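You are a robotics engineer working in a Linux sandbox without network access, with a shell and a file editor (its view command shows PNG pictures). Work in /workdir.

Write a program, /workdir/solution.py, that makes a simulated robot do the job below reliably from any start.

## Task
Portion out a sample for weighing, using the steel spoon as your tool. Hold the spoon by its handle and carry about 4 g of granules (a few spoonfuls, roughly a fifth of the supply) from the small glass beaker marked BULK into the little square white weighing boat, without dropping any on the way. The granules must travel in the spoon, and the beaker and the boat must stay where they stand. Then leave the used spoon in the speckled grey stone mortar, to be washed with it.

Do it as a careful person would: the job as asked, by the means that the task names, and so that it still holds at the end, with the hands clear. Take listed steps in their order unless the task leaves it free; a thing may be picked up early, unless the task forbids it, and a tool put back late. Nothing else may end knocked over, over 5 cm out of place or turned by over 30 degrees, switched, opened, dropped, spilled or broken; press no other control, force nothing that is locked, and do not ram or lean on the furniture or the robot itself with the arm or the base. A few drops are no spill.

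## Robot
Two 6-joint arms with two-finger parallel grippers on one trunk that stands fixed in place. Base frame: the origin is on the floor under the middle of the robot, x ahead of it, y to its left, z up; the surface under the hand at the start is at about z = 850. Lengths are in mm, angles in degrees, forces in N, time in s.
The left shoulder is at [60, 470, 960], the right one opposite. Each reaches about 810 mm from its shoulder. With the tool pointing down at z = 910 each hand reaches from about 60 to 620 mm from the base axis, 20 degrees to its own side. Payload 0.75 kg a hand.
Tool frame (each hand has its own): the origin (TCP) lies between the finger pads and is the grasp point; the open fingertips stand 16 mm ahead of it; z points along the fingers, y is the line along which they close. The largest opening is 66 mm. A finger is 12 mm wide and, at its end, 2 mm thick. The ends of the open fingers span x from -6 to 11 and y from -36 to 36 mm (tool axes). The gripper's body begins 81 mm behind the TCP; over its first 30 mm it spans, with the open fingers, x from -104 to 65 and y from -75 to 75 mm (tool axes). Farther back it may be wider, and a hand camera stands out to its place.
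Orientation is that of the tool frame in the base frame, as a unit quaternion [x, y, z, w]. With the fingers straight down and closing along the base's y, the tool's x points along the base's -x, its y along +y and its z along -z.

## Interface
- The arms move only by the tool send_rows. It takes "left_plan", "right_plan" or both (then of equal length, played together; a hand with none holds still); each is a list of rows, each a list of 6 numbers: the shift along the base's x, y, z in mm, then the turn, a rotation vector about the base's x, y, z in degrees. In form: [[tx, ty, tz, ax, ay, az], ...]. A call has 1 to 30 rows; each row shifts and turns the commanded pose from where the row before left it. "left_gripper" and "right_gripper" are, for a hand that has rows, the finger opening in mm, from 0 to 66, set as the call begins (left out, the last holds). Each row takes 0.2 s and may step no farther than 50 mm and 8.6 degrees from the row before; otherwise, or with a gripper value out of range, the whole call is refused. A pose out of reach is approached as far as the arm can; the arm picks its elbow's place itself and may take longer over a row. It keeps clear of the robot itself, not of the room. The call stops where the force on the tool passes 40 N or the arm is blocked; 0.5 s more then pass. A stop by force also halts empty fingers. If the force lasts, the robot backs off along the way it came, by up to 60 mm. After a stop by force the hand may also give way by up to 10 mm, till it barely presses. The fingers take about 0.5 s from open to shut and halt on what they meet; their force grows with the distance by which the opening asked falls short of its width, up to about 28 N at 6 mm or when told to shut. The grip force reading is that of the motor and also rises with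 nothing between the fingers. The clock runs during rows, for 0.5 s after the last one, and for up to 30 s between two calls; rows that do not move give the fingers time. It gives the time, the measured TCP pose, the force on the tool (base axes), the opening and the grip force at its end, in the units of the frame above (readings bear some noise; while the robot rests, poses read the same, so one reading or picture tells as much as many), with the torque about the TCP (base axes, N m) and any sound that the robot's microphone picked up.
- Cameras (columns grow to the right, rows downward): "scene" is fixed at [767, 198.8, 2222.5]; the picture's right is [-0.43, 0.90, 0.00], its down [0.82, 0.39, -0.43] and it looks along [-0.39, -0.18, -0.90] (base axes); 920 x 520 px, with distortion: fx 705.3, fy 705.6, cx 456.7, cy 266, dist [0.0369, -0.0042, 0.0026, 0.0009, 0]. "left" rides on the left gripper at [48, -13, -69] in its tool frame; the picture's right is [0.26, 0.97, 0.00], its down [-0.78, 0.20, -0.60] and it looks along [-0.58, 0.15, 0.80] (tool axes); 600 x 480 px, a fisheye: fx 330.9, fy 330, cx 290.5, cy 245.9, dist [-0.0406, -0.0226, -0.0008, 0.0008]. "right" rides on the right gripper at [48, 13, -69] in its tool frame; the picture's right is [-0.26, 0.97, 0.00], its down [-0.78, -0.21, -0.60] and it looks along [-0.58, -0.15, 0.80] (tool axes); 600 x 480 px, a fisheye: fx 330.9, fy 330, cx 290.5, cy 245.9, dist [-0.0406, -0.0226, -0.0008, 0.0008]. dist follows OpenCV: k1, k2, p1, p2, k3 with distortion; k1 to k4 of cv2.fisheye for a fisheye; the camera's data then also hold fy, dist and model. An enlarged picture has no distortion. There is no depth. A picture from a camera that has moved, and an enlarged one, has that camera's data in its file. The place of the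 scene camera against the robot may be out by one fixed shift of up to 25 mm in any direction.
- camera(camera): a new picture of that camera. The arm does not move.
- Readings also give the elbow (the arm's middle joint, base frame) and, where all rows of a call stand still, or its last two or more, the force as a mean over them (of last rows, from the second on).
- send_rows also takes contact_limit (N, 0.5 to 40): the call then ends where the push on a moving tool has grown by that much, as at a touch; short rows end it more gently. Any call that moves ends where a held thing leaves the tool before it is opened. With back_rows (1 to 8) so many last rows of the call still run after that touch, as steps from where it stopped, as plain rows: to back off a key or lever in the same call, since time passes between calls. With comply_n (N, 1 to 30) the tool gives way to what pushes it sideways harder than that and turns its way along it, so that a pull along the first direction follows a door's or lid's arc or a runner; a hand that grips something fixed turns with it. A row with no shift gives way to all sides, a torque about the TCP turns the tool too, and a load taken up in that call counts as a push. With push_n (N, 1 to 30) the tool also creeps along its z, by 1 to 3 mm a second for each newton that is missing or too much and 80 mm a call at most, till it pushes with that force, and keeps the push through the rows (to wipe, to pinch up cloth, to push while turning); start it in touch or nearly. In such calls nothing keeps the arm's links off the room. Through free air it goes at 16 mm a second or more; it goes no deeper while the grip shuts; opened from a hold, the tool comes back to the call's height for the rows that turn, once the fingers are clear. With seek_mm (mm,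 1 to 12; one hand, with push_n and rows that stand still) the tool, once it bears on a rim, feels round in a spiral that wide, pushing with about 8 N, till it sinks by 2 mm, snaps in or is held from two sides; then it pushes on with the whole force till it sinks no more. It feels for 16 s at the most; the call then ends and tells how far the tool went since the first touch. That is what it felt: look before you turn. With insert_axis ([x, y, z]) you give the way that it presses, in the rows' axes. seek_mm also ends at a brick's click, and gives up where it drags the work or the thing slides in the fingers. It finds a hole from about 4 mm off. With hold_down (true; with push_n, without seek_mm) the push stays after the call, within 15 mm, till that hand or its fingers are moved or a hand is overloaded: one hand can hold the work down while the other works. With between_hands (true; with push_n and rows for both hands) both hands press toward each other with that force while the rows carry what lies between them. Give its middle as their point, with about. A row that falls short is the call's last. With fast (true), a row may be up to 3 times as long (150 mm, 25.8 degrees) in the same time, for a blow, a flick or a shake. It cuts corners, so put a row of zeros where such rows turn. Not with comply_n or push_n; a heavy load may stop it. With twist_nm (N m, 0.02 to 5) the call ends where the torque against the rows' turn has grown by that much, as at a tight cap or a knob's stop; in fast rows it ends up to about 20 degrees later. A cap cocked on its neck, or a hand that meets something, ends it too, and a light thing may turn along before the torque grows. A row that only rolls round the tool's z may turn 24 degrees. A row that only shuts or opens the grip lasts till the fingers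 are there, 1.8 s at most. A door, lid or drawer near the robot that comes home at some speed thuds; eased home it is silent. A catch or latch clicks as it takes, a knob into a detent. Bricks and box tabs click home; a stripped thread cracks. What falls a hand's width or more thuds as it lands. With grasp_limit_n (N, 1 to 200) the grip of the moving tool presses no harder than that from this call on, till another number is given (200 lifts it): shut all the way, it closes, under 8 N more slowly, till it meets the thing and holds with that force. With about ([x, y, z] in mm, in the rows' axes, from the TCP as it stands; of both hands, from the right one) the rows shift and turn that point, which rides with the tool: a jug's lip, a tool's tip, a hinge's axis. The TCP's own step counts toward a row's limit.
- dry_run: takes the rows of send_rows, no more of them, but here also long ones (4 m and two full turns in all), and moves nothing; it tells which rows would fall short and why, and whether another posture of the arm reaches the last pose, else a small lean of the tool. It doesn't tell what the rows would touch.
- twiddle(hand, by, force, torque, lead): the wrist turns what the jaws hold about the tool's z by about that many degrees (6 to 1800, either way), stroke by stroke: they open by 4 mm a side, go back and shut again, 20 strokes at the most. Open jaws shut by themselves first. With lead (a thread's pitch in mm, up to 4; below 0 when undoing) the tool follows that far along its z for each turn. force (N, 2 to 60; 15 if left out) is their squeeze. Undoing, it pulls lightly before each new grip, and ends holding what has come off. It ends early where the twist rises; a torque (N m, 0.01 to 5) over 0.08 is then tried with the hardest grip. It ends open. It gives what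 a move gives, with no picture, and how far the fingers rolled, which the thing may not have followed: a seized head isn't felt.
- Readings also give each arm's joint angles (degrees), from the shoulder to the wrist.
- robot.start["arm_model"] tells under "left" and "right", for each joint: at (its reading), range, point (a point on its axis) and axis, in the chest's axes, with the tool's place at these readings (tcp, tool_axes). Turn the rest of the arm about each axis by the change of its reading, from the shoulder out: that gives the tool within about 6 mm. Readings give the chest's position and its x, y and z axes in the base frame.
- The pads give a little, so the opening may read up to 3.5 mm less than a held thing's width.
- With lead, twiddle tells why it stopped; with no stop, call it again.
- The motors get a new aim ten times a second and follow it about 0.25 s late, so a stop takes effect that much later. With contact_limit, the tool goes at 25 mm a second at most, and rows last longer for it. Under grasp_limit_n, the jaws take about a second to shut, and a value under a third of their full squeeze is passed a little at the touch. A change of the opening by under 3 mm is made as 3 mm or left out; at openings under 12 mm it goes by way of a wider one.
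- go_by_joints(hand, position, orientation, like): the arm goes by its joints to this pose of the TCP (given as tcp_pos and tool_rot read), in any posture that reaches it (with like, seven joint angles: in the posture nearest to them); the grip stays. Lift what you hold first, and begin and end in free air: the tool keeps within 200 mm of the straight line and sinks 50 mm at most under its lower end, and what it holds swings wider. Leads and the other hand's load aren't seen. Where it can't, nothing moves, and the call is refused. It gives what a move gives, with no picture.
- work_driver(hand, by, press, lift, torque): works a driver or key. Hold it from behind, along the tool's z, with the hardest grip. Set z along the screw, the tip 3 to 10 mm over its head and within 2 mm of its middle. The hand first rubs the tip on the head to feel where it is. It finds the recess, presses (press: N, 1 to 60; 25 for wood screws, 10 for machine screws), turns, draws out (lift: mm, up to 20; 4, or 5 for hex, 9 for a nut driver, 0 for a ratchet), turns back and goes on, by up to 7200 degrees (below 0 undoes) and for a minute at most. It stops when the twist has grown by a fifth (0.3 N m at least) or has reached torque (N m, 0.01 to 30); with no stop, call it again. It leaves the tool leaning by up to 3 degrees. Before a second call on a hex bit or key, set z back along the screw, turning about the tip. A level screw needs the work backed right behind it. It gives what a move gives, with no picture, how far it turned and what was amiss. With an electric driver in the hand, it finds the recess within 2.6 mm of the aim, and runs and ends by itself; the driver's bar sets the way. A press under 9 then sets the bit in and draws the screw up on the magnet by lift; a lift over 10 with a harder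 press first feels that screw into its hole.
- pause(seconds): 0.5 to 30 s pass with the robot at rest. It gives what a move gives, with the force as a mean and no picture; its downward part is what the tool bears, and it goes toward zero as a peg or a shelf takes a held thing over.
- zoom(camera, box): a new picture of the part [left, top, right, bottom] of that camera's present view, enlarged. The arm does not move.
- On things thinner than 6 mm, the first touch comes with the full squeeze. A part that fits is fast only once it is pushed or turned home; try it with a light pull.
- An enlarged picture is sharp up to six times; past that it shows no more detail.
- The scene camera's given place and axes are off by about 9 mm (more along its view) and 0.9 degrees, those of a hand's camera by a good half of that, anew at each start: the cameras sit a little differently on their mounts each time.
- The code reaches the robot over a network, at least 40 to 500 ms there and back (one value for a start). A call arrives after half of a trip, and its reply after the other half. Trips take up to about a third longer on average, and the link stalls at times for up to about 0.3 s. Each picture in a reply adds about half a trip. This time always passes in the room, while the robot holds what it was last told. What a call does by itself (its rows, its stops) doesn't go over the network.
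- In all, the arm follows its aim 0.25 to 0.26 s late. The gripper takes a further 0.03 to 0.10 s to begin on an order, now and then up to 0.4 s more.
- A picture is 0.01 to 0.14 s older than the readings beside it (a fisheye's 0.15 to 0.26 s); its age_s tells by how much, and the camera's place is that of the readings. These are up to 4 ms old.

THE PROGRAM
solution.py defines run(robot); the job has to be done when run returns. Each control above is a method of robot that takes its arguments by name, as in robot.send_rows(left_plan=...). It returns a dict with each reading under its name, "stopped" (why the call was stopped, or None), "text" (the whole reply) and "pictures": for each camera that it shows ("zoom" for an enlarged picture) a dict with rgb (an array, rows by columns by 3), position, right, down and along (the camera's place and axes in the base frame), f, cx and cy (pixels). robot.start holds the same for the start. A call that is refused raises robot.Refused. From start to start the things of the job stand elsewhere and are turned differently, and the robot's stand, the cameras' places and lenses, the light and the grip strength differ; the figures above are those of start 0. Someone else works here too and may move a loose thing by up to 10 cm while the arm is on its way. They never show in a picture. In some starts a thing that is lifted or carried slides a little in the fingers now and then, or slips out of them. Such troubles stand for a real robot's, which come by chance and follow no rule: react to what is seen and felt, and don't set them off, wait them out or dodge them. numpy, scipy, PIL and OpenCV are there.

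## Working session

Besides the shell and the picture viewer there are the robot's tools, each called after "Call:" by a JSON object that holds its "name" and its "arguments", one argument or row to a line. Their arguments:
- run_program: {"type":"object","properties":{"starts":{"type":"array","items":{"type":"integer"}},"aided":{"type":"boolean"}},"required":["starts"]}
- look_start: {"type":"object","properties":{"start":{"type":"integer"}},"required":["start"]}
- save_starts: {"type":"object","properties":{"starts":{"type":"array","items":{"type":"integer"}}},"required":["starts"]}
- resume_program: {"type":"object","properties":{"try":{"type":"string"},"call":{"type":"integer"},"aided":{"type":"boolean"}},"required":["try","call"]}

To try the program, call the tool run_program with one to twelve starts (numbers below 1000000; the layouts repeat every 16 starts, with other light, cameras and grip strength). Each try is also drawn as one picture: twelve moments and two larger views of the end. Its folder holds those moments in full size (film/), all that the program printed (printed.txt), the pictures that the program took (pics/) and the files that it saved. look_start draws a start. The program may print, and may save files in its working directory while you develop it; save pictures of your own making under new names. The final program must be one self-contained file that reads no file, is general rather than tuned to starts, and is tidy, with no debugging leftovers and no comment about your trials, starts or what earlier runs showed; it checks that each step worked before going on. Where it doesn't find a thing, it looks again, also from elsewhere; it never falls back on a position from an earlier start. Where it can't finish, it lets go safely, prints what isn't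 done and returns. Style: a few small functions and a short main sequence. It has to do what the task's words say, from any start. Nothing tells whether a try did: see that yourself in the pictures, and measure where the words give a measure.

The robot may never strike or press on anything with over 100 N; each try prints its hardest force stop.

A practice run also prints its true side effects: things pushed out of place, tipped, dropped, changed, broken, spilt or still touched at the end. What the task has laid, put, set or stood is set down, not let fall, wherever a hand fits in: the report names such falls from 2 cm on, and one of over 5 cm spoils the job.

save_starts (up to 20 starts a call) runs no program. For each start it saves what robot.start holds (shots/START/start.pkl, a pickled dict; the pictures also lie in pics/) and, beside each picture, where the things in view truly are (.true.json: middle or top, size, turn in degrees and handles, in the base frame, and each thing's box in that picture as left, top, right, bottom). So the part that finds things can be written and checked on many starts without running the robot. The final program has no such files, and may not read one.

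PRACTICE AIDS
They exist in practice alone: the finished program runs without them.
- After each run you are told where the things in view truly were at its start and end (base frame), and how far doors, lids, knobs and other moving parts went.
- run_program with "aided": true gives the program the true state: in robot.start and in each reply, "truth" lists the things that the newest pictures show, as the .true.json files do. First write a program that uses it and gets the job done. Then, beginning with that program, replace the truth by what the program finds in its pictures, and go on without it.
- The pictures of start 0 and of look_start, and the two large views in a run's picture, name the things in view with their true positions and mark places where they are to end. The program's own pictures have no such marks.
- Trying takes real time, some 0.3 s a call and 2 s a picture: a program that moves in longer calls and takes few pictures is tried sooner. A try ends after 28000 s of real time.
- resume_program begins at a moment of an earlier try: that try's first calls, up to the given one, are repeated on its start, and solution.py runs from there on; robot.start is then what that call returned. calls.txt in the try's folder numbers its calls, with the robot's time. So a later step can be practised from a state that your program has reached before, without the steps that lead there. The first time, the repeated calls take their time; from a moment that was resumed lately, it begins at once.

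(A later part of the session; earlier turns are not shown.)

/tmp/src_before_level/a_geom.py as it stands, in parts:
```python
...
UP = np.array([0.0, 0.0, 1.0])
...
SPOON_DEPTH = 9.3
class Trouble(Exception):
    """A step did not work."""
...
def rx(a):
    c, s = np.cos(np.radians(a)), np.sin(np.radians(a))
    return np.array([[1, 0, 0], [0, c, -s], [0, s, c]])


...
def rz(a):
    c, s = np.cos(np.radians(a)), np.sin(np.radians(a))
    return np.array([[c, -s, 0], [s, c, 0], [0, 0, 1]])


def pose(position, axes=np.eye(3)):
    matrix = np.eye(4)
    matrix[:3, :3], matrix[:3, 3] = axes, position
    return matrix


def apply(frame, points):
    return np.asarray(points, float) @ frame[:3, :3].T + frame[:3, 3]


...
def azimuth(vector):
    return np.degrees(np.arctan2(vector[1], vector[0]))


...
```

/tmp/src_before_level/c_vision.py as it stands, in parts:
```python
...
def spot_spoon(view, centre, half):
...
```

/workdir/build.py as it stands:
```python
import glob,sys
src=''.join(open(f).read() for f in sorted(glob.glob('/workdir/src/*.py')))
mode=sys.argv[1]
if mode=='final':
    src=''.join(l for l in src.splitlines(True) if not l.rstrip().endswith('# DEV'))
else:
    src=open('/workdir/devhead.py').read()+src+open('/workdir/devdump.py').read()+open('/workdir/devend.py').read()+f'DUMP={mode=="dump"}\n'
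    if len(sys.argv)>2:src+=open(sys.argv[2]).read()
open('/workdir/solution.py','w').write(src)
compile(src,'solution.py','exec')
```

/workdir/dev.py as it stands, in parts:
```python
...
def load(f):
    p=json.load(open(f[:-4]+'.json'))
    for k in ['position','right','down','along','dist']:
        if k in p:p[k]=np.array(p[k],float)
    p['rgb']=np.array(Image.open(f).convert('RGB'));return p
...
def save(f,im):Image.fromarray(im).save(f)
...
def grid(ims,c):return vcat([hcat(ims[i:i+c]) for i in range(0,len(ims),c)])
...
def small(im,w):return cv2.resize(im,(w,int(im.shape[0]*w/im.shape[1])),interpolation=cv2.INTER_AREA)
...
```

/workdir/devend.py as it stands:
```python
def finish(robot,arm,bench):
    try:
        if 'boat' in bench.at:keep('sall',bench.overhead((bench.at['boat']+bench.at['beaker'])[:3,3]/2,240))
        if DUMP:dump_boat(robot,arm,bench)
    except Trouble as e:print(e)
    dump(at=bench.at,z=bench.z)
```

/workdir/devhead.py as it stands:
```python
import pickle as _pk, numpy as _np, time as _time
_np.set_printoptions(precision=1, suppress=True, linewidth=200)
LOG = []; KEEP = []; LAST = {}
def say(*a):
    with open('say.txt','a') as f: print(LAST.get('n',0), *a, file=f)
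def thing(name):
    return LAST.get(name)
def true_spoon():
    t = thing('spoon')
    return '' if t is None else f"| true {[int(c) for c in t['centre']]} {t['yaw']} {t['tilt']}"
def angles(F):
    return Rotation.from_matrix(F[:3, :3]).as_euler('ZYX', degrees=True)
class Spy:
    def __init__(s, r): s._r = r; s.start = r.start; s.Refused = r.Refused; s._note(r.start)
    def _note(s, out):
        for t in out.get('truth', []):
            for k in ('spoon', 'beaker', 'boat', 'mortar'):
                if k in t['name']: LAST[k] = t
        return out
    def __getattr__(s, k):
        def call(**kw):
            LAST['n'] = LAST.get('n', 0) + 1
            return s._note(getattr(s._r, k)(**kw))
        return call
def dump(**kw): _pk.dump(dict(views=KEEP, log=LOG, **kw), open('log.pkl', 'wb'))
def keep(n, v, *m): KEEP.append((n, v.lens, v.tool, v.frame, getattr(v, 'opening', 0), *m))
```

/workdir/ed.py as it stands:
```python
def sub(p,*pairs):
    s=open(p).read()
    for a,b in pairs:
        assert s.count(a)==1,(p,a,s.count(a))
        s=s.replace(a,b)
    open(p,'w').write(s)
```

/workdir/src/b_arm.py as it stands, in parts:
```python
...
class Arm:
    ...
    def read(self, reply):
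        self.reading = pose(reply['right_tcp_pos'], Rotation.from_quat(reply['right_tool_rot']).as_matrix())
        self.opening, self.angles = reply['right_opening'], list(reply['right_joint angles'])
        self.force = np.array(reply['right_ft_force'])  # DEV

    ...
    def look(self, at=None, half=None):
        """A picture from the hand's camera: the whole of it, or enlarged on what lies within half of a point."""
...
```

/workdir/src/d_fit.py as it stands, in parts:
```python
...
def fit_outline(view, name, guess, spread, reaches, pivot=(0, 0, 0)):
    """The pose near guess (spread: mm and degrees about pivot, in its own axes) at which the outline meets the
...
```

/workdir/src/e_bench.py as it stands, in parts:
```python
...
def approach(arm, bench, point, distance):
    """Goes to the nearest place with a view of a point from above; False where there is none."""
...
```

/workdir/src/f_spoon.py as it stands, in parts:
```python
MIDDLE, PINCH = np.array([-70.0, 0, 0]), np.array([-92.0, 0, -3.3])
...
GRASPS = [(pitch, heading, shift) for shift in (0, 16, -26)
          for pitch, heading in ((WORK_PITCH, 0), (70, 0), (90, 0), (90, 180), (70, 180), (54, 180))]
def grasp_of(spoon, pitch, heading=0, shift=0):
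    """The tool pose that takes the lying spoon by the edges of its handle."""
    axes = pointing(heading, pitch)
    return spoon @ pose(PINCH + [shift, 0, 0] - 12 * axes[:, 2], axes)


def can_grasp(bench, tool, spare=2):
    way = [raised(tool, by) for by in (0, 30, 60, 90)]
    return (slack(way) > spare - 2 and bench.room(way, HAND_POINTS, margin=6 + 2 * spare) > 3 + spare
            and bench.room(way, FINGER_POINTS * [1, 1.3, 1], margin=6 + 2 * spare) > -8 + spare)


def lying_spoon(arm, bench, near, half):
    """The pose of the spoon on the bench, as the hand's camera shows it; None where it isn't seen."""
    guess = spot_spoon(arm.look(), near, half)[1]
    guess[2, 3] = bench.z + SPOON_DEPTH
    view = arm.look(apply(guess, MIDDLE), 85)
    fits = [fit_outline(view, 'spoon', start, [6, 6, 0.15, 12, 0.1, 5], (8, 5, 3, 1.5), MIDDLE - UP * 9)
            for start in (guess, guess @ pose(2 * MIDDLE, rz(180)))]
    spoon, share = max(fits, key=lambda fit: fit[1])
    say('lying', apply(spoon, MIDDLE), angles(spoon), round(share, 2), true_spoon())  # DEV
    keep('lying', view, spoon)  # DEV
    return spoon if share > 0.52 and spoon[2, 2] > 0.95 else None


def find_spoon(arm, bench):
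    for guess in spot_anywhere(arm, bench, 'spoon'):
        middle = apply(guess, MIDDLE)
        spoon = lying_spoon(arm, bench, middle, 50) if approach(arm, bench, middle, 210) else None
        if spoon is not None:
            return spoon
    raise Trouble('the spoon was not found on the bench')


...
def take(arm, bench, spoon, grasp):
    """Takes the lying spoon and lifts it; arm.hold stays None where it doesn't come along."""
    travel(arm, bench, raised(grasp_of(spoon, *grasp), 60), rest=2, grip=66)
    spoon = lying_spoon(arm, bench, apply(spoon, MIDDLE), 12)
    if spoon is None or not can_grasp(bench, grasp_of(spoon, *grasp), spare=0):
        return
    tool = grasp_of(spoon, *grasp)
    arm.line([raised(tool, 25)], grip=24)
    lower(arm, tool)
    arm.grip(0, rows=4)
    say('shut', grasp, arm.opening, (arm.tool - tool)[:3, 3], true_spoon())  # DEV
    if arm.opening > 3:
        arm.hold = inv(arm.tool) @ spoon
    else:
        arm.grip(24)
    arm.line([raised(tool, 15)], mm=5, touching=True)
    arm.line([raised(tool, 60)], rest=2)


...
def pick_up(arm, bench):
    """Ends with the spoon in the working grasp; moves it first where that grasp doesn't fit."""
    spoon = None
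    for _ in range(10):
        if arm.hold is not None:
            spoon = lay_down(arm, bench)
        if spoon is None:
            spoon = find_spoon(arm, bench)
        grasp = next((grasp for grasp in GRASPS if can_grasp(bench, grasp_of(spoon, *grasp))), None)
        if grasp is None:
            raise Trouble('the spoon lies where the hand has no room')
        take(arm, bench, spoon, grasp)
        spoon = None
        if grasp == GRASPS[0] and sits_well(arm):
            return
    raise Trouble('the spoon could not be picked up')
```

```bash
cd /workdir && head -40 runs/051_start7/say.txt; ls runs/051_start7/pics | head -50; for s in 1 4 10; do echo == $s; grep -A14 INJECT runs/051_start$s/say.txt | grep -v boat; done
```

```text
22 calibration 18 [ 0.  -0.3  0.1  0.3  1.1 -2.8] [-6.9  0.9  0.7] [ 388.4 -137.1  922.7] [237.7 -45.8 866.2] 1.0
25 boat [ 0.6 -0.8 -1.1] 0.88 [242.0, -46.0, 858.0]
27 boat [-1.3  0.7 -0.6] 0.92 [242.0, -46.0, 858.0]
29 boat [ 0.2 -0.5 -0.1] 0.92 [242.0, -46.0, 858.0]
29 grams 0.01 [-1.3  0.1  0. ] reach 21.8
34 lying [ 275.6 -333.2  859.6] [-6.3  0.  -1.7] 0.92 | true [278, -333, 857] -6.0 0
38 lying [ 275.4 -333.7  859.6] [-6.  -0.  -0.5] 0.78 | true [278, -333, 857] -6.0 0
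48 touch -2 [ 0.3  1.  -0.8] None [ 0.4 -2.8 10.1]
49 shut (70, 0, 0) 0.0 [ 0.4  1.5 -0.9] | true [328, -272, 857] 0.0 18
58 lying [ 325.9 -272.5  859.3] [-0.4  0.1 14.3] 0.87 | true [328, -272, 857] 0.0 18
62 lying [ 313.4 -272.9  859.4] [-1.7  0.1  8.4] 0.42 | true [328, -272, 857] 0.0 18
68 lying [ 325.8 -272.5  859.3] [-0.4  0.1 14.3] 0.9 | true [328, -272, 857] 0.0 18
72 lying [ 314.3 -272.8  859.4] [-1.6  0.1  9.1] 0.38 | true [328, -272, 857] 0.0 18
78 lying [ 326.  -272.4  859.3] [-0.4  0.1 14.4] 0.87 | true [328, -272, 857] 0.0 18
82 lying [ 313.5 -273.1  859.4] [-1.5  0.1  9.2] 0.43 | true [328, -272, 857] 0.0 18
88 lying [ 326.  -272.4  859.3] [-0.4  0.1 14.4] 0.88 | true [328, -272, 857] 0.0 18
92 lying [ 316.8 -273.1  859.4] [-1.8  0.1  6.7] 0.41 | true [328, -272, 857] 0.0 18
98 lying [ 326.1 -272.6  859.3] [-0.3  0.1 14.4] 0.87 | true [328, -272, 857] 0.0 18
102 lying [ 315.4 -272.9  859.4] [-1.3  0.1 10.2] 0.39 | true [328, -272, 857] 0.0 18
108 lying [ 326.  -272.5  859.3] [-0.4  0.1 14.6] 0.86 | true [328, -272, 857] 0.0 18
112 lying [ 316.9 -273.2  859.4] [-1.5  0.1  8.8] 0.44 | true [328, -272, 857] 0.0 18
118 lying [ 325.8 -272.2  859.3] [-0.4  0.1 13.9] 0.87 | true [328, -272, 857] 0.0 18
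122 lying [ 313.7 -272.8  859.4] [-1.4  0.1  9.4] 0.4 | true [328, -272, 857] 0.0 18
128 lying [ 325.9 -272.6  859.3] [-0.4  0.1 14.1] 0.86 | true [328, -272, 857] 0.0 18
132 lying [ 315.3 -273.   859.4] [-1.9  0.1  7.7] 0.37 | true [328, -272, 857] 0.0 18
138 lying [ 325.9 -272.6  859.3] [-0.4  0.1 13.9] 0.9 | true [328, -272, 857] 0.0 18
142 lying [ 316.7 -273.4  859.4] [-1.6  0.1  8.6] 0.42 | true [328, -272, 857] 0.0 18
145 boat [ 0.2  0.7 -0. ] 0.91 [242.0, -46.0, 858.0]
147 boat [ 0.6 -1.1 -0.1] 0.99 [242.0, -46.0, 858.0]
149 boat [-0.   1.1  0. ] 0.91 [242.0, -46.0, 858.0]
149 grams 0.03 [-4.   0.1  0. ] reach 21.8
155 lying [ 325.7 -272.5  859.3] [-0.4  0.1 13.9] 0.82 | true [328, -272, 857] 0.0 18
159 lying [ 314.4 -272.9  859.3] [-0.8  0.1 12.9] 0.42 | true [328, -272, 857] 0.0 18
165 lying [ 325.8 -272.3  859.3] [-0.4  0.1 14.1] 0.88 | true [328, -272, 857] 0.0 18
169 lying [ 316.2 -273.   859.4] [-1.3  0.1 10.3] 0.44 | true [328, -272, 857] 0.0 18
175 lying [ 325.8 -272.4  859.3] [-0.4  0.1 14.5] 0.89 | true [328, -272, 857] 0.0 18
179 lying [ 313.8 -273.   859.3] [-0.8  0.1 12.6] 0.39 | true [328, -272, 857] 0.0 18
185 lying [ 325.9 -272.5  859.3] [-0.4  0.1 14.1] 0.87 | true [328, -272, 857] 0.0 18
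189 lying [ 316.6 -273.4  859.4] [-1.8  0.1  7.7] 0.45 | true [328, -272, 857] 0.0 18
195 lying [ 326.1 -272.4  859.3] [-0.4  0.1 14.3] 0.87 | true [328, -272, 857] 0.0 18
000_left.json
000_left.png
000_right.json
000_right.png
000_scene.json
000_scene.png
003_scene.json
003_scene.png
007_right.json
007_right.png
010_right.json
010_right.png
012_right.json
012_right.png
015_right.json
015_right.png
017_right.json
017_right.png
020_right.json
020_right.png
023_right.json
023_right.png
025_right.json
025_right.png
028_right.json
028_right.png
029_zoom.json
029_zoom.png
031_zoom.json
031_zoom.png
034_zoom.json
034_zoom.png
036_zoom.json
036_zoom.png
039_scene.json
039_scene.png
041_right.json
041_right.png
042_zoom.json
042_zoom.png
046_right.json
046_right.png
047_zoom.json
047_zoom.png
067_scene.json
067_scene.png
069_right.json
069_right.png
070_zoom.json
070_zoom.png
== 1
106 INJECT drop [ 404.5 -318.9  919.4] [65.6  4.6  0. ]
109 | true [390, -316, 857] 67.0 0
115 grams 3.05 [-1.7 -1.2  0. ] reach 21.8
116 held -14 0.24 open 0.0 pinch [ 0.4  2.4 11.2] [ 0.3 14.  14.1] mid [319.2 -42.9 960.9] [165.2  25.8  14.4] | true [390, -316, 857] 67.0 0
121 lying [ 399.3 -320.5  861.4] [64.9  0.  -4.8] 0.87 | true [390, -316, 857] 67.0 0
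124 lying [ 399.5 -321.4  861.5] [65.2 -0.  -0.8] 0.73 | true [390, -316, 857] 67.0 0
134 touch -2 [-0.   0.4 -0.8] None [-2.3 -2.8 11.1]
135 shut (54, 0, 0) 6.1 [-0.3  0.8 -0.8] | true [389, -315, 857] 66.0 0
138 held 0 0.85 open 6.1 pinch [-1.2  1.7 10. ] [-0.5 -0.9  0.3] mid [ 398.5 -321.7  919.8] [64.3 -0.7 -0.3] | true [389, -316, 917] 66.0 0
138 plan (130, 0) (120, 0, 80, -90) [15.8 15.9 16.4] 31 68
140 beaker [-0.1  0.4 -0. ] 0.72 [404.0, -65.0, 886.0]
141 held -14 0.64 open 6.1 pinch [-1.7  1.7  9.8] [-0.7 -1.3 -0.7] mid [ 452.  -114.5  952.7] [129.7  -0.4  -0.8] | true [441, -107, 950] 131.0 1
== 4
132 INJECT drop [ 387.  -181.3  929.1] [ 5.9  0.4 -0. ]
135 | true [391, -182, 857] 7.0 0
141 grams 2.54 [-3.9 -0.1  0. ] reach 20.5
142 held -14 0.23 open 0.0 pinch [ 1.6  1.6 12.3] [ 0.2  0.1 -0.2] mid [430.2  -1.6 945.6] [30.5 11.7  0.1] | true [391, -182, 857] 7.0 0
148 lying [ 383.9 -175.7  856.6] [ 7.1 -0.  -0.8] 0.93 | true [391, -182, 857] 7.0 0
151 lying [ 383.2 -176.4  856.6] [ 7.1 -0.  -0.9] 0.91 | true [391, -182, 857] 7.0 0
159 touch -2 [0.5 0.4 0. ] None [-6.6 -4.  15.2]
160 shut (54, 0, 0) 6.2 [0.  2.4 0.2] | true [391, -178, 857] 7.0 2
163 held 0 0.97 open 5.9 pinch [ 0.8  1.3 12.5] [-0.7  0.2  1.3] mid [ 381.8 -176.   911.6] [6.5 0.2 0.3] | true [389, -181, 915] 7.0 2
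163 plan (140, 0) (110, 0, 80, -90) [15.8 15.8 16. ] 22 45
166 beaker [ 0.   0.1 -0. ] 0.72 [394.0, -117.0, 886.0]
167 held -14 0.67 open 5.9 pinch [ 0.6  1.2 12.5] [-0.4  0.1  1.4] mid [ 426.7 -147.8  947. ] [140.1  -0.1   0.3] | true [437, -154, 950] 140.0 1
== 10
128 INJECT drop [ 432.8 -335.2  951.2] [71.4  1.9  0. ]
131 | true [425, -322, 857] 73.0 0
137 grams 3.5 [-1.7  0.7  0. ] reach 22.0
138 held -14 0.21 open 0.0 pinch [-0.7 -0.1 13.4] [ 0.6  1.1 -1.9] mid [ 427.8 -122.   966.2] [150.3  12.8  -2.3] | true [425, -322, 857] 73.0 0
143 lying [ 433.5 -334.4  859.2] [70.9  0.1 -3.5] 0.91 | true [425, -322, 857] 73.0 0
146 lying [ 433.6 -335.5  859.3] [71.2 -0.  -0.5] 0.83 | true [425, -322, 857] 73.0 0
154 touch -3 [ 1.   0.7 -1.2] None [-16.7   1.5   8.3]
155 shut (54, 0, 0) 6.2 [ 2.4  0.6 -0.8] | true [429, -323, 857] 73.0 1
158 held 0 0.9 open 6.2 pinch [-1.3 -0.8 10.1] [0.2 0.6 0.5] mid [ 435.8 -338.   919.8] [71.3  0.6 -0.1] | true [428, -324, 919] 73.0 1
158 plan (120, -20) (100, -30, 80, -90) [14.8 14.7 17.1] 44 87
160 beaker [-0.2  0.1 -0. ] 0.69 [319.0, -91.0, 886.0]
161 held -14 0.67 open 6.2 pinch [-1.9 -0.8 10. ] [-0.   0.3  0.4] mid [ 345.2 -157.5  953. ] [99.8 -0.3  0.1] | true [333, -146, 952] 102.0 2
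```

View /workdir/runs/051_start7/film.png

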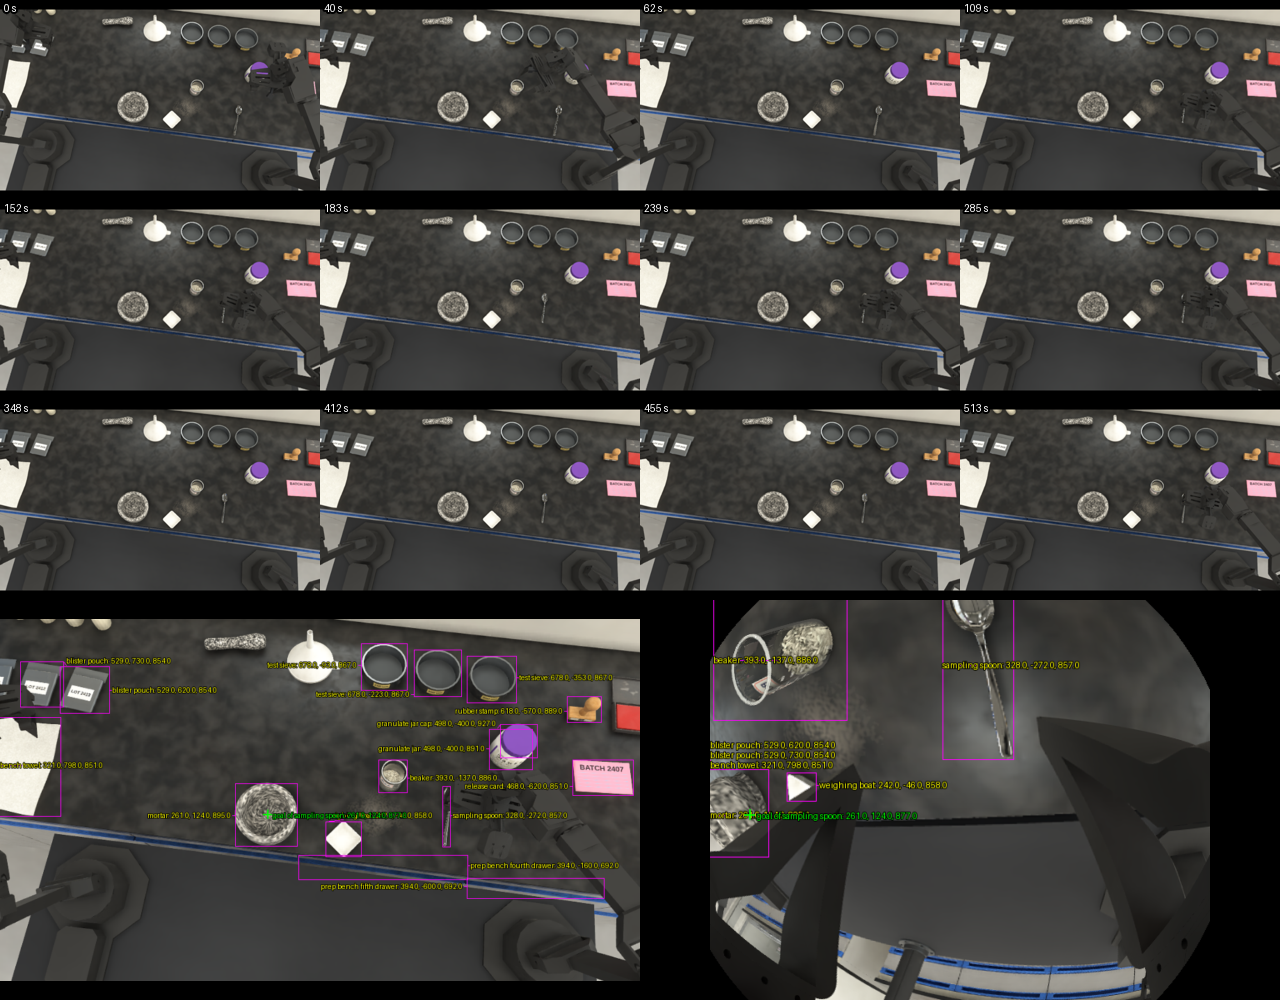

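```bash
cd /workdir && ls runs/051_start7/; ls runs/051_start7/pics | sed -n 50,70p; python - <<'E'
exec(open('dev.py').read())
fs=sorted(glob.glob('runs/051_start7/pics/*.png'))
k=[f for f in fs if 69<=int(f.split('/')[-1][:3])<=80 and 'scene' not in f or f.split('/')[-1][:3] in('046','047')]
print(k);save('v/a.png',grid([small(load(f)['rgb'],480) for f in k[:6]],3))
E
```

```text
calls.txt
film
film.png
pics
printed.txt
say.txt
solution.py
070_zoom.png
074_right.json
074_right.png
075_zoom.json
075_zoom.png
079_scene.json
079_scene.png
081_right.json
081_right.png
082_zoom.json
082_zoom.png
086_right.json
086_right.png
087_zoom.json
087_zoom.png
091_scene.json
091_scene.png
093_right.json
093_right.png
094_zoom.json
094_zoom.png
['runs/051_start7/pics/046_right.png', 'runs/051_start7/pics/047_zoom.png', 'runs/051_start7/pics/069_right.png', 'runs/051_start7/pics/070_zoom.png', 'runs/051_start7/pics/074_right.png', 'runs/051_start7/pics/075_zoom.png']
```

View /workdir/v/a.png

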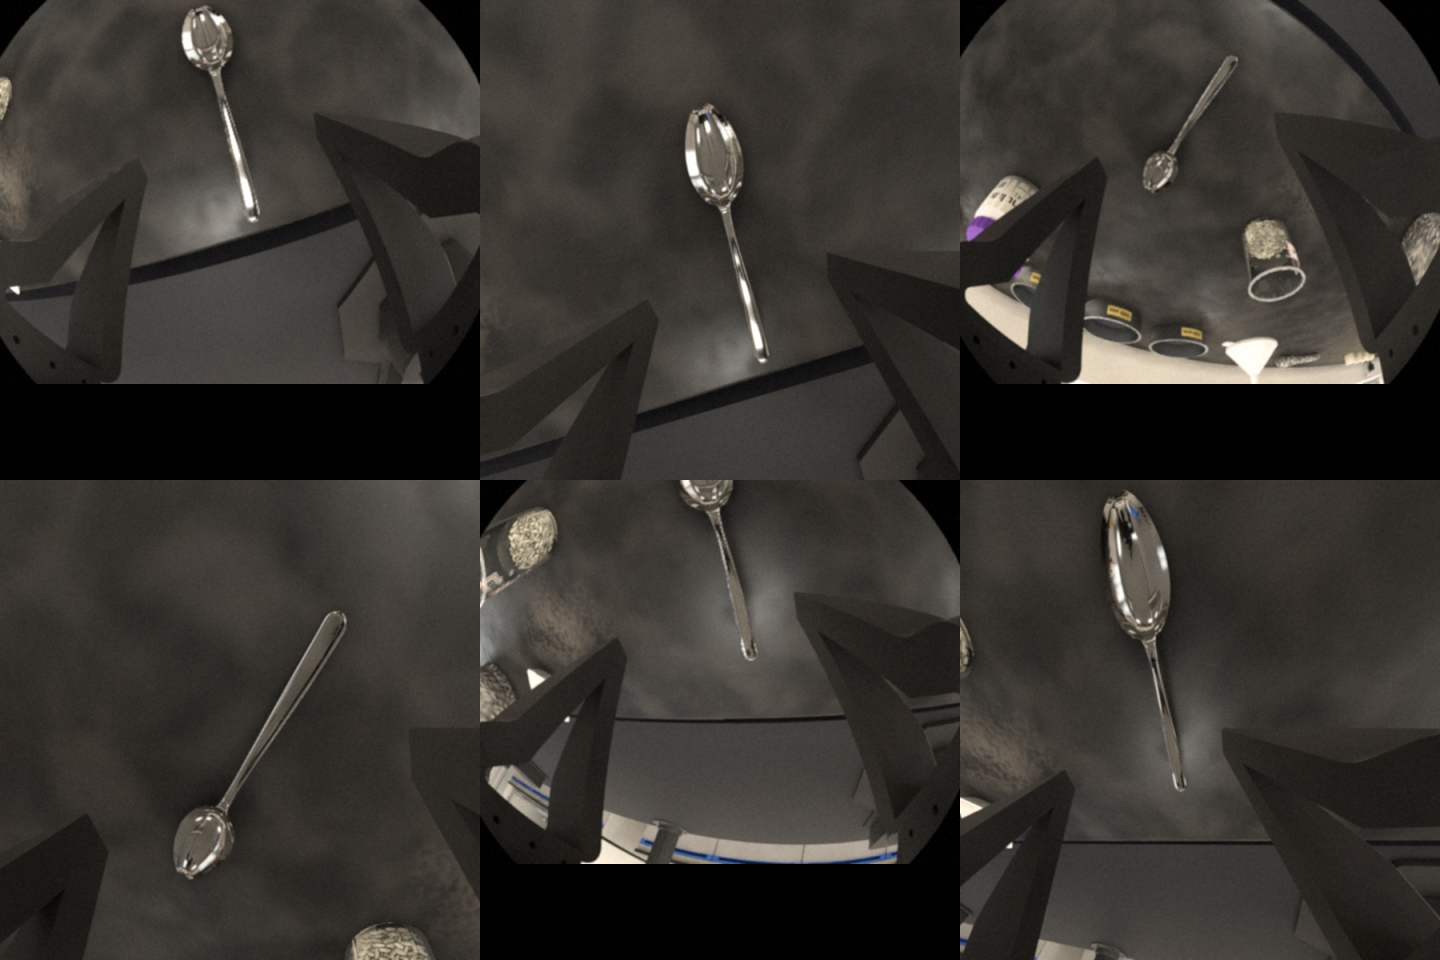

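```bash
cd /workdir && python - <<'E'
import glob,re
for r in sorted(glob.glob('runs/0*')):
    try:L=open(r+'/say.txt').read().splitlines()
    except:continue
    ly=None
    for i,l in enumerate(L):
        w=l.split()
        if len(w)<2:continue
        if w[1]=='lying':ly=l
        if w[1]=='touch':t=l
        if w[1]=='shut' and ly:
            nums=[float(x) for x in re.findall(r'-?\d+\.\d*',ly)]
            m=re.search(r'\) (\d+\.\d)',l)
            if not m:continue
            op=float(m.group(1))
            if abs(nums[5])>6 or op<5:print(r[5:],'roll',nums[5],'|',t[t.index('touch'):t.index(']')+1],'|',l[l.index('shut'):])
E
```

```text
027_start38 roll 14.1 | touch 0 [-0.2  1.4  2.5] | shut (54, 0) 5.9 [-0.1  0.3  1.7] | true [299, -279, 857] -90.0 7
028_start103 roll 13.6 | touch 0 [-0.  -0.1  1.8] | shut (90, 180) 6.3 [-0.8  0.1  0.7] 
028_start103 roll -12.7 | touch 0 [-0.2  0.9  2.8] | shut (54, 0) 6.3 [-0.3  0.8  1.9] 
031_start16 roll -14.0 | touch 0 [ 0.1 -0.8  4.6] | shut (54, 0, 0) 5.8 [ 0.2 -1.6  3.1] | true [362, -342, 857] 178.0 6
046_start128 roll -14.1 | touch 0 [ 0.1 -0.   5. ] | shut (54, 0, 0) 6.2 [-0.6 -0.1  4.3] 
049_start130 roll -2.4 | touch -1 [ 0.1 -0.2  0.4] | shut (54, 0, 0) 0.0 [ 1.8 -1.5 -0.2] | true [333, -279, 857] -124.0 5
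050_start130 roll -13.7 | touch 0 [ 3.  -0.1  3. ] | shut (70, 0, 0) 1.6 [ 3.2 -0.8  2.8] | true [376, -170, 861] -106.0 78
050_start130 roll -13.8 | touch 0 [0.  0.2 2.8] | shut (70, 0, 0) 5.9 [-0.6 -0.3  2.4] | true [382, -172, 857] -96.0 13
050_start136 roll -14.1 | touch 0 [-0.6  0.1  2.8] | shut (54, 0, 0) 5.8 [-1.3 -0.2  1. ] | true [360, -117, 857] 104.0 1
051_start10 roll -1.4 | touch -2 [-0.6  0.  -0.8] | shut (54, 0, 0) 0.0 [-1.2 -0.4 -1.1] | true [334, -222, 857] 120.0 13
051_start10 roll -13.2 | touch 0 [-0.8 -0.1  2.4] | shut (54, 0, 0) 6.2 [-0.5 -0.2  2. ] | true [335, -222, 857] 121.0 13
051_start7 roll -0.5 | touch -2 [ 0.3  1.  -0.8] | shut (70, 0, 0) 0.0 [ 0.4  1.5 -0.9] | true [328, -272, 857] 0.0 18
```

```bash
cd /workdir && python - <<'E'
from ed import sub
sub('src/f_spoon.py',
('''def lying_spoon(arm, bench, near, half):
    """The pose of the spoon on the bench, as the hand's camera shows it; None where it isn't seen."""
    guess = spot_spoon(arm.look(), near, half)[1]
    guess[2, 3] = bench.z + SPOON_DEPTH
    view = arm.look(apply(guess, MIDDLE), 85)
    fits = [fit_outline(view, 'spoon', start, [6, 6, 0.15, 12, 0.1, 5], (8, 5, 3, 1.5), MIDDLE - UP * 9)
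            for start in (guess, guess @ pose(2 * MIDDLE, rz(180)))]
''','''def lying_spoon(arm, bench, expected, half):
    """The pose of the spoon on the bench, as the hand's camera shows it; None where it isn't seen.
    Half of its roll is left out: the fingers then reach low enough, and turn it that far as they close."""
    spotted = spot_spoon(arm.look(), apply(expected, MIDDLE), half)[1]
    view = arm.look(apply(spotted, MIDDLE), 85)
    guesses = [pose([*guess[:2, 3], bench.z + SPOON_DEPTH], rz(azimuth(guess[:3, 0])))
               for guess in (expected, spotted, spotted @ pose(2 * MIDDLE, rz(180)))]
    fits = [fit_outline(view, 'spoon', guess, [6, 6, 0.15, 12, 0.1, 5], (8, 5, 3, 1.5), MIDDLE - UP * 9)
            for guess in guesses]
'''),
('''    return spoon if share > 0.52 and spoon[2, 2] > 0.95 else None
''','''    if share < 0.52 or spoon[2, 2] < 0.92:
        return None
    return spoon @ pose(PINCH, rx(-np.degrees(np.arcsin(spoon[2, 1])) / 2)) @ pose(-PINCH)
'''),
('''        middle = apply(guess, MIDDLE)
        spoon = lying_spoon(arm, bench, middle, 50) if approach(arm, bench, middle, 210) else None
''','''        spoon = lying_spoon(arm, bench, guess, 50) if approach(arm, bench, apply(guess, MIDDLE), 210) else None
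'''),
("lying_spoon(arm, bench, apply(spoon, MIDDLE), 12)","lying_spoon(arm, bench, spoon, 12)"),
('''    spoon = None
    for _ in range(10):''','''    spoon, misses = None, 0
    for _ in range(10):'''),
('''        grasp = next((grasp for grasp in GRASPS if can_grasp(bench, grasp_of(spoon, *grasp))), None)
        if grasp is None:
            raise Trouble('the spoon lies where the hand has no room')
        take(arm, bench, spoon, grasp)
        spoon = None
''','''        grasps = [grasp for grasp in GRASPS if can_grasp(bench, grasp_of(spoon, *grasp))]
        if not grasps:
            raise Trouble('the spoon lies where the hand has no room')
        grasp = grasps[misses // 2 % len(grasps)]
        take(arm, bench, spoon, grasp)
        spoon, misses = None, misses + 1 if arm.hold is None else 0
'''))
E
grep -h "lying" runs/049_start129/say.txt | tail -22
```

```text
34 lying [ 355.5 -234.2  861. ] [-76.6   0.   -2.1] 0.95 | true [345, -227, 857] -76.0 0
37 lying [ 355.1 -234.8  861. ] [-76.7   0.   -1.8] 0.93 | true [345, -227, 857] -76.0 0
63 lying [ 325.4 -233.9  861. ] [-80.   0.  -2.] 0.94 | true [315, -227, 857] -79.0 0
150 lying [234.1  91.3 856.2] [-83.5  -2.7  62.2] 0.6 | true [286, -58, 7] 111.0 13
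169 lying [253.9 -79.  860.4] [-99.1  -0.6 -21.5] 0.43 | true [286, -58, 7] 111.0 13
204 lying [250.8 -79.5 860.9] [ 87.1   0.3 -10.2] 0.51 | true [286, -58, 7] 111.0 13
233 lying [250.8 -66.8 860.9] [87.7  0.2 -7.2] 0.49 | true [286, -58, 7] 111.0 13
256 lying [251.  -67.3 860.9] [87.5  0.2 -8.1] 0.5 | true [286, -58, 7] 111.0 13
```

```bash
cd /workdir && python build.py dev
```

```text
(no output)
```

Call:
{"name": "run_program", "arguments": {
  "starts": [7,10,16,38,103,130],
  "aided": true
}}

```text
start 7: the program ran to its end; ended at 453 s after 229 calls; force stops 0; side effects: none; picture: runs/052_start7/film.png
truly, at the start (base frame, mm): sampling spoon middle [278.0, -333.0, 857.0], turned -6.0 degrees; beaker middle [393.0, -137.0, 886.0], turned -102.0 degrees; weighing boat middle [242.0, -46.0, 858.0], turned -128.0 degrees; mortar middle [261.0, 124.0, 895.0], turned 8.0 degrees; granulate jar cap middle [498.0, -400.0, 927.0], turned -96.0 degrees; granulate jar middle [498.0, -400.0, 891.0], turned -96.0 degrees; blister pouch middle [529.0, 620.0, 854.0], turned -96.0 degrees; blister pouch middle [529.0, 730.0, 854.0], turned -91.0 degrees; release card middle [468.0, -620.0, 851.0], turned -86.0 degrees; bench towel middle [321.0, 798.0, 851.0], its own corners [[200.0, 949.0, 852.0], [209.0, 651.0, 852.0], [432.0, 652.0, 851.0], [424.0, 948.0, 851.0]], 100% lying open; foam stopper middle [718.0, 620.0, 869.0]; test sieve middle [678.0, -353.0, 867.0], turned -90.0 degrees; pestle middle [698.0, 277.0, 869.0], turned -80.0 degrees; rubber stamp middle [618.0, -570.0, 889.0], turned -90.0 degrees
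truly, at the end (base frame, mm): sampling spoon middle [284.0, 109.0, 923.0], turned 142.0 degrees; beaker middle [390.0, -134.0, 886.0], turned -101.0 degrees; weighing boat middle [242.0, -46.0, 858.0], turned -128.0 degrees; mortar middle [261.0, 124.0, 895.0], turned 8.0 degrees; granulate jar cap middle [498.0, -400.0, 927.0], turned -96.0 degrees; release card middle [468.0, -620.0, 851.0], turned -86.0 degrees; blister pouch middle [529.0, 620.0, 854.0], turned -96.0 degrees; bench towel middle [321.0, 798.0, 851.0], its own corners [[200.0, 949.0, 852.0], [209.0, 651.0, 852.0], [432.0, 652.0, 851.0], [424.0, 948.0, 851.0]], 100% lying open; granulate jar middle [498.0, -400.0, 891.0], turned -96.0 degrees; blister pouch middle [529.0, 730.0, 854.0], turned -91.0 degrees; rubber stamp middle [618.0, -570.0, 889.0], turned -90.0 degrees; blister pouch middle [529.0, 840.0, 854.0], turned -86.0 degrees
truly, parts that move: prep bench fourth drawer slides from 0 (shut) to 380 (open) mm: 0 at the start, 0 to 0 on the way, 0 at the end; prep bench third top drawer slides from 0 (shut) to 380 (open) mm: 0 at the start, 0 to 0 on the way, 0 at the end; prep bench fifth drawer slides from 0 (shut) to 380 (open) mm: 0 at the start, 0 to 0 on the way, 0 at the end
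the boat holds about 0.0 g
the boat holds about 1.5 g
the boat holds about 2.7 g
the boat holds about 3.4 g
the boat holds about 4.0 g

start 10: the program ran to its end; ended at 419 s after 168 calls; force stops 0; side effects: none; picture: runs/052_start10/film.png
truly, at the start (base frame, mm): sampling spoon middle [373.0, -271.0, 857.0], turned 117.0 degrees; beaker middle [320.0, -94.0, 886.0], turned 47.0 degrees; weighing boat middle [420.0, -50.0, 858.0], turned -59.0 degrees; mortar middle [440.0, 225.0, 895.0], turned -55.0 degrees; granulate jar cap middle [548.0, -450.0, 927.0], turned -96.0 degrees; granulate jar middle [548.0, -450.0, 891.0], turned -96.0 degrees
truly, at the end (base frame, mm): sampling spoon middle [454.0, 199.0, 924.0], turned 113.0 degrees; beaker middle [319.0, -91.0, 886.0], turned 48.0 degrees; weighing boat middle [420.0, -50.0, 858.0], turned -59.0 degrees; mortar middle [440.0, 225.0, 895.0], turned -55.0 degrees; bench towel middle [371.0, 748.0, 851.0], its own corners [[250.0, 899.0, 852.0], [258.0, 601.0, 852.0], [482.0, 602.0, 851.0], [473.0, 899.0, 851.0]], 100% lying open; granulate jar cap middle [548.0, -450.0, 927.0], turned -96.0 degrees; granulate jar middle [548.0, -450.0, 891.0], turned -96.0 degrees; blister pouch middle [578.0, 680.0, 854.0], turned -91.0 degrees; release card middle [518.0, -670.0, 851.0], turned -86.0 degrees; blister pouch middle [578.0, 790.0, 854.0], turned -86.0 degrees
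truly, parts that move: prep bench fourth drawer slides from 0 (shut) to 380 (open) mm: 0 at the start, 0 to 0 on the way, 0 at the end
the boat holds about 0.0 g
the boat holds about 2.0 g
the boat holds about 3.4 g
the boat holds about 4.5 g

start 16: the program ran to its end; ended at 564 s after 259 calls; force stops 0; side effects: none; picture: runs/052_start16/film.png
truly, at the start (base frame, mm): sampling spoon middle [358.0, -390.0, 857.0], turned 176.0 degrees; beaker middle [429.0, -215.0, 886.0], turned -27.0 degrees; weighing boat middle [374.0, -35.0, 858.0], turned 178.0 degrees; mortar middle [368.0, 181.0, 895.0], turned -114.0 degrees; blister pouch middle [578.0, 520.0, 854.0], turned -96.0 degrees; bench towel middle [371.0, 698.0, 851.0], its own corners [[250.0, 849.0, 852.0], [258.0, 551.0, 852.0], [482.0, 552.0, 851.0], [473.0, 849.0, 851.0]], 100% lying open; blister pouch middle [578.0, 630.0, 854.0], turned -91.0 degrees; blister pouch middle [578.0, 740.0, 854.0], turned -86.0 degrees; granulate jar cap middle [548.0, -500.0, 927.0], turned -96.0 degrees
truly, at the end (base frame, mm): sampling spoon middle [394.0, 147.0, 931.0], turned 127.0 degrees; beaker middle [426.0, -212.0, 886.0], turned -31.0 degrees; weighing boat middle [373.0, -35.0, 858.0], turned 178.0 degrees; mortar middle [368.0, 181.0, 895.0], turned -114.0 degrees; bench towel middle [371.0, 698.0, 851.0], its own corners [[250.0, 849.0, 852.0], [258.0, 551.0, 852.0], [482.0, 552.0, 851.0], [473.0, 849.0, 851.0]], 100% lying open; granulate jar cap middle [548.0, -500.0, 927.0], turned -96.0 degrees; blister pouch middle [578.0, 520.0, 854.0], turned -96.0 degrees; blister pouch middle [578.0, 630.0, 854.0], turned -91.0 degrees; granulate jar middle [548.0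, -500.0, 891.0], turned -96.0 degrees; release card middle [518.0, -720.0, 851.0], turned -86.0 degrees; blister pouch middle [578.0, 740.0, 854.0], turned -86.0 degrees
truly, parts that move: prep bench fourth drawer slides from 0 (shut) to 380 (open) mm: 0 at the start, 0 to 0 on the way, 0 at the end; prep bench third top drawer slides from 0 (shut) to 380 (open) mm: 0 at the start, 0 to 0 on the way, 0 at the end
the boat holds about 0.0 g
the boat holds about 0.9 g
the boat holds about 1.8 g
the boat holds about 2.3 g
the boat holds about 3.0 g
the boat holds about 3.5 g
the boat holds about 3.7 g

start 38: the program ran to its end; ended at 381 s after 174 calls; force stops 1, the hardest at 40 N; side effects: none; picture: runs/052_start38/film.png
truly, at the start (base frame, mm): sampling spoon middle [323.0, -188.0, 857.0], turned -88.0 degrees; beaker middle [430.0, -141.0, 886.0], turned -179.0 degrees; weighing boat middle [341.0, -57.0, 858.0], turned 114.0 degrees; mortar middle [375.0, 126.0, 895.0], turned 1.0 degrees; granulate jar cap middle [548.0, -450.0, 927.0], turned -96.0 degrees; granulate jar middle [548.0, -450.0, 891.0], turned -96.0 degrees
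truly, at the end (base frame, mm): sampling spoon middle [394.0, 111.0, 922.0], turned 134.0 degrees; beaker middle [428.0, -129.0, 886.0], turned 178.0 degrees; weighing boat middle [341.0, -57.0, 858.0], turned 114.0 degrees; mortar middle [375.0, 126.0, 895.0], turned 1.0 degrees; bench towel middle [371.0, 748.0, 851.0], its own corners [[250.0, 899.0, 852.0], [258.0, 601.0, 852.0], [482.0, 602.0, 851.0], [473.0, 899.0, 851.0]], 100% lying open; granulate jar cap middle [548.0, -450.0, 927.0], turned -96.0 degrees; granulate jar middle [548.0, -450.0, 891.0], turned -96.0 degrees; release card middle [518.0, -670.0, 851.0], turned -86.0 degrees; blister pouch middle [578.0, 790.0, 854.0], turned -86.0 degrees
truly, parts that move: prep bench fourth drawer slides from 0 (shut) to 380 (open) mm: 0 at the start, 0 to 0 on the way, 0 at the end
the boat holds about 0.0 g
the boat holds about 1.4 g
the boat holds about 2.6 g
the boat holds about 4.1 g

start 103: the program ran to its end; ended at 634 s after 285 calls; force stops 0; side effects: none; picture: runs/052_start103/film.png
truly, at the start (base frame, mm): sampling spoon middle [278.0, -333.0, 857.0], turned -6.0 degrees; beaker middle [393.0, -137.0, 886.0], turned -102.0 degrees; weighing boat middle [242.0, -46.0, 858.0], turned -128.0 degrees; mortar middle [261.0, 124.0, 895.0], turned 8.0 degrees; granulate jar cap middle [498.0, -400.0, 927.0], turned -96.0 degrees; granulate jar middle [498.0, -400.0, 891.0], turned -96.0 degrees
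truly, at the end (base frame, mm): sampling spoon middle [275.0, 103.0, 922.0], turned 116.0 degrees; beaker middle [389.0, -134.0, 886.0], turned -103.0 degrees; weighing boat middle [242.0, -46.0, 858.0], turned -128.0 degrees; mortar middle [261.0, 124.0, 895.0], turned 8.0 degrees; granulate jar cap middle [498.0, -400.0, 927.0], turned -96.0 degrees; blister pouch middle [529.0, 620.0, 854.0], turned -96.0 degrees; release card middle [468.0, -620.0, 851.0], turned -86.0 degrees; bench towel middle [321.0, 798.0, 851.0], its own corners [[200.0, 949.0, 852.0], [209.0, 651.0, 852.0], [432.0, 652.0, 851.0], [424.0, 948.0, 851.0]], 100% lying open; granulate jar middle [498.0, -400.0, 891.0], turned -96.0 degrees; blister pouch middle [529.0, 730.0, 854.0], turned -91.0 degrees; rubber stamp middle [618.0, -570.0, 889.0], turned -90.0 degrees; blister pouch middle [529.0, 840.0, 854.0], turned -86.0 degrees
truly, parts that move: prep bench fourth drawer slides from 0 (shut) to 380 (open) mm: 0 at the start, 0 to 0 on the way, 0 at the end; prep bench third top drawer slides from 0 (shut) to 380 (open) mm: 0 at the start, 0 to 0 on the way, 0 at the end; prep bench fifth drawer slides from 0 (shut) to 380 (open) mm: 0 at the start, 0 to 0 on the way, 0 at the end
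the boat holds about 0.0 g
the boat holds about 0.8 g
the boat holds about 1.7 g
the boat holds about 2.3 g
the boat holds about 2.7 g
the boat holds about 3.2 g
the boat holds about 3.7 g

start 130: the program ran to its end; ended at 401 s after 193 calls; force stops 0; side effects: none; picture: runs/052_start130/film.png
truly, at the start (base frame, mm): sampling spoon middle [407.0, -250.0, 857.0], turned -123.0 degrees; beaker middle [244.0, -156.0, 886.0], turned -32.0 degrees; weighing boat middle [387.0, -2.0, 858.0], turned 160.0 degrees; mortar middle [267.0, 246.0, 895.0], turned -171.0 degrees; granulate jar cap middle [498.0, -450.0, 927.0], turned -96.0 degrees; granulate jar middle [498.0, -450.0, 891.0], turned -96.0 degrees
truly, at the end (base frame, mm): sampling spoon middle [291.0, 218.0, 928.0], turned 123.0 degrees; beaker middle [242.0, -147.0, 886.0], turned -34.0 degrees; weighing boat middle [387.0, -2.0, 858.0], turned 160.0 degrees; mortar middle [267.0, 246.0, 895.0], turned -171.0 degrees; granulate jar cap middle [498.0, -450.0, 927.0], turned -96.0 degrees; bench towel middle [321.0, 748.0, 851.0], its own corners [[200.0, 899.0, 852.0], [208.0, 601.0, 852.0], [432.0, 602.0, 851.0], [423.0, 899.0, 851.0]], 100% lying open; blister pouch middle [528.0, 570.0, 854.0], turned -96.0 degrees; granulate jar middle [498.0, -450.0, 891.0], turned -96.0 degrees; release card middle [468.0, -670.0, 851.0], turned -86.0 degrees; blister pouch middle [528.0, 680.0, 854.0], turned -91.0 degrees; blister pouch middle [528.0, 790.0, 854.0], turned -86.0 degrees; rubber stamp middle [618.0, -620.0, 889.0], turned -90.0 degrees
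truly, parts that move: prep bench fourth drawer slides from 0 (shut) to 380 (open) mm: 0 at the start, 0 to 0 on the way, 0 at the end
the boat holds about 0.0 g
the boat holds about 1.8 g
the boat holds about 2.6 g
the boat holds about 3.5 g
the boat holds about 3.8 g
```

```bash
cd /workdir && python rep.py 052; grep -h "shut\|touch\|STOP\|stay" runs/052_*/say.txt; grep -B6 -A6 STOP runs/052_start38/say.txt; grep "pushed\|misses\|plan" runs/052_start38/say.txt
```

```text
052_start7 g ['1.46', '2.69', '3.38', '4.03'] push ['0.7', '1.3', '2.4', '-0.0'] over 108.0 takes 2 minshare 0.58 chg ['957'] stops 0 strays 0
052_start10 g ['2.01', '3.37', '4.55'] push ['0.5', '2.8', '-0.1'] over 108.0 takes 1 minshare 0.69 chg ['1358'] stops 0 strays 0
052_start16 g ['0.85', '1.84', '2.3', '3.02', '3.46', '3.75'] push ['-0.4', '-0.8', '0.7', '-0.7', '1.4', '1.1'] over 108.0 takes 1 minshare 0.58 chg ['1200'] stops 0 strays 0
052_start38 g ['1.41', '2.64', '4.09'] push ['0.8', '1.1', '9.4'] over 107.0 takes 1 minshare 0.61 chg ['1332'] stops 1 strays 0 128:0.7[-5.   0.  -3.7 -0.8 -3.3 -0.7] 142:0.72[ 5.4  0.2  2.5  1.2 -1.1 -0.9]
052_start103 g ['0.84', '1.7', '2.33', '2.74', '3.24', '3.75'] push ['-0.2', '1.0', '0.8', '1.6', '1.1', '0.4'] over 108.0 takes 2 minshare 0.56 chg ['1002'] stops 0 strays 0
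052_start130 g ['1.77', '2.63', '3.45', '3.77'] push ['2.9', '2.9', '2.4', '0.8'] over 107.0 takes 1 minshare 0.6 chg ['968'] stops 0 strays 1
47 touch -2 [-0.3 -0.2 -0.7] None [ 2.1 -1.9  4.7]
48 shut (54, 0, 0) 6.2 [-0.4 -0.3 -0.9] | true [374, -271, 857] 117.0 0
47 touch -2 [ 0.1  0.6 -0.4] None [-4.2 -0.7 14.5]
48 shut (70, 0, 0) 6.3 [ 0.1  1.9 -0.3] | true [278, -333, 857] -7.0 2
57 touch -1 [0.4 0.6 0.1] None [-0.8  1.1 11.1]
70 touch -2 [-0.   0.1 -0.2] None [-4.   4.4 14.7]
71 shut (54, 0, 0) 6.3 [0.  0.7 0.2] | true [365, -408, 857] -40.0 2
44 touch -1 [0.  0.7 0.3] None [17.1 13.4 -1.9]
45 shut (54, 0, 0) 5.9 [-0.2  1.1  0.5] | true [406, -249, 857] -123.0 0
42 touch 0 [-0.1  0.4  1.6] None [-13.7  -2.4   8.6]
43 shut (54, 0, 0) 6.0 [ 0.2 -0.1  1.8] | true [358, -390, 857] 175.0 1
54 touch -2 [ 0.9 -0.4 -0.1] None [-2.3 -5.3  9. ]
55 shut (54, 0, 0) 6.1 [0.7 0.4 0.7] | true [315, -277, 858] -89.0 4
159 STOP [ 65.1  42.8  34.9 -19.9  77.   98.6] stopped in row 28 (right hand): the force on the tool passed its limit at 40 N (the readings are from after the stop); the commanded pose is now the measured one
160 stay [ 65.   42.7  35.2 -19.5  77.   98.3]
54 touch -1 [-0.2 -0.   0.3] None [-0.2  0.1 13.3]
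55 shut (90, 0, 0) 5.8 [-0.3 -0.1 -0.2] | true [324, -367, 857] -10.0 7
66 touch -1 [-1.2 -0.8  0.2] None [ 1.1 -1.2  7.4]
79 touch 0 [0.7 0.1 2. ] None [0.5 1.6 6.7]
80 shut (54, 0, 0) 5.8 [0.4 0.2 1.9] | true [361, -409, 857] -40.0 0
155 boat [1.  1.6 0.3] 1.0 [341.0, -57.0, 858.0]
155 grams 4.09 [-2.5 -2.2  0. ] reach 20.6
156 held 0 0.94 open 6.1 pinch [ 0.3 -0.1 10.5] [-0.2 -5.1  2.6] mid [ 355.6 -146.6  958.3] [149.7  -5.6   2.2] | true [358, -139, 958] 151.0 6
158 mortar [4.9 4.8 3.2] 1.0 [375.0, 126.0, 895.0]
158 mortar way 1017 (130, 56, -45, 24) [83.5 25.5 14.1]
158 tip over 6.117316550978524
159 STOP [ 65.1  42.8  34.9 -19.9  77.   98.6] stopped in row 28 (right hand): the force on the tool passed its limit at 40 N (the readings are from after the stop); the commanded pose is now the measured one
160 stay [ 65.   42.7  35.2 -19.5  77.   98.3]
167 inside [-1.2  0.4  0.1] | true [386, 114, 932] 130.0 67
168 open | true [394, 111, 922] 134.0 47
170 left | true [394, 111, 922] 134.0 47 [375.0, 126.0, 895.0]
172 changed 1332
58 plan (110, 0) (110, 0, 80, -90) [16.  16.  17.3] 58 108
72 misses [-0.  -0.4 -0.2] [-0.6 -0.1  0.2] [ 0.  -1.2  0.3] [-0.2 -0.3  0.7] [-0.1  0.7 -0.5]
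76 pushed 0.8 expected 0.0
92 plan (110, 0) (110, 0, 80, -90) [16.  15.9 17.3] 62 108
105 misses [-0.4 -0.2  0.2] [-0.7 -0.1  0.1] [ 0.2 -0.1 -0.3] [-0.6 -0.9 -0.2] [ 0.4  1.1 -0.4]
109 pushed 1.1 expected 2.41
125 plan (110, 0) (110, 0, 80, -90) [16.1 15.9 17.3] 61 110
136 misses [0.5 0.4 2.8] [ 0.1  1.4 -0.6] [ 0.6  1.2 -1.2] [ 0.8  0.7 -0.7] [1.  0.1 0.7]
140 pushed 9.4 expected 3.64
```

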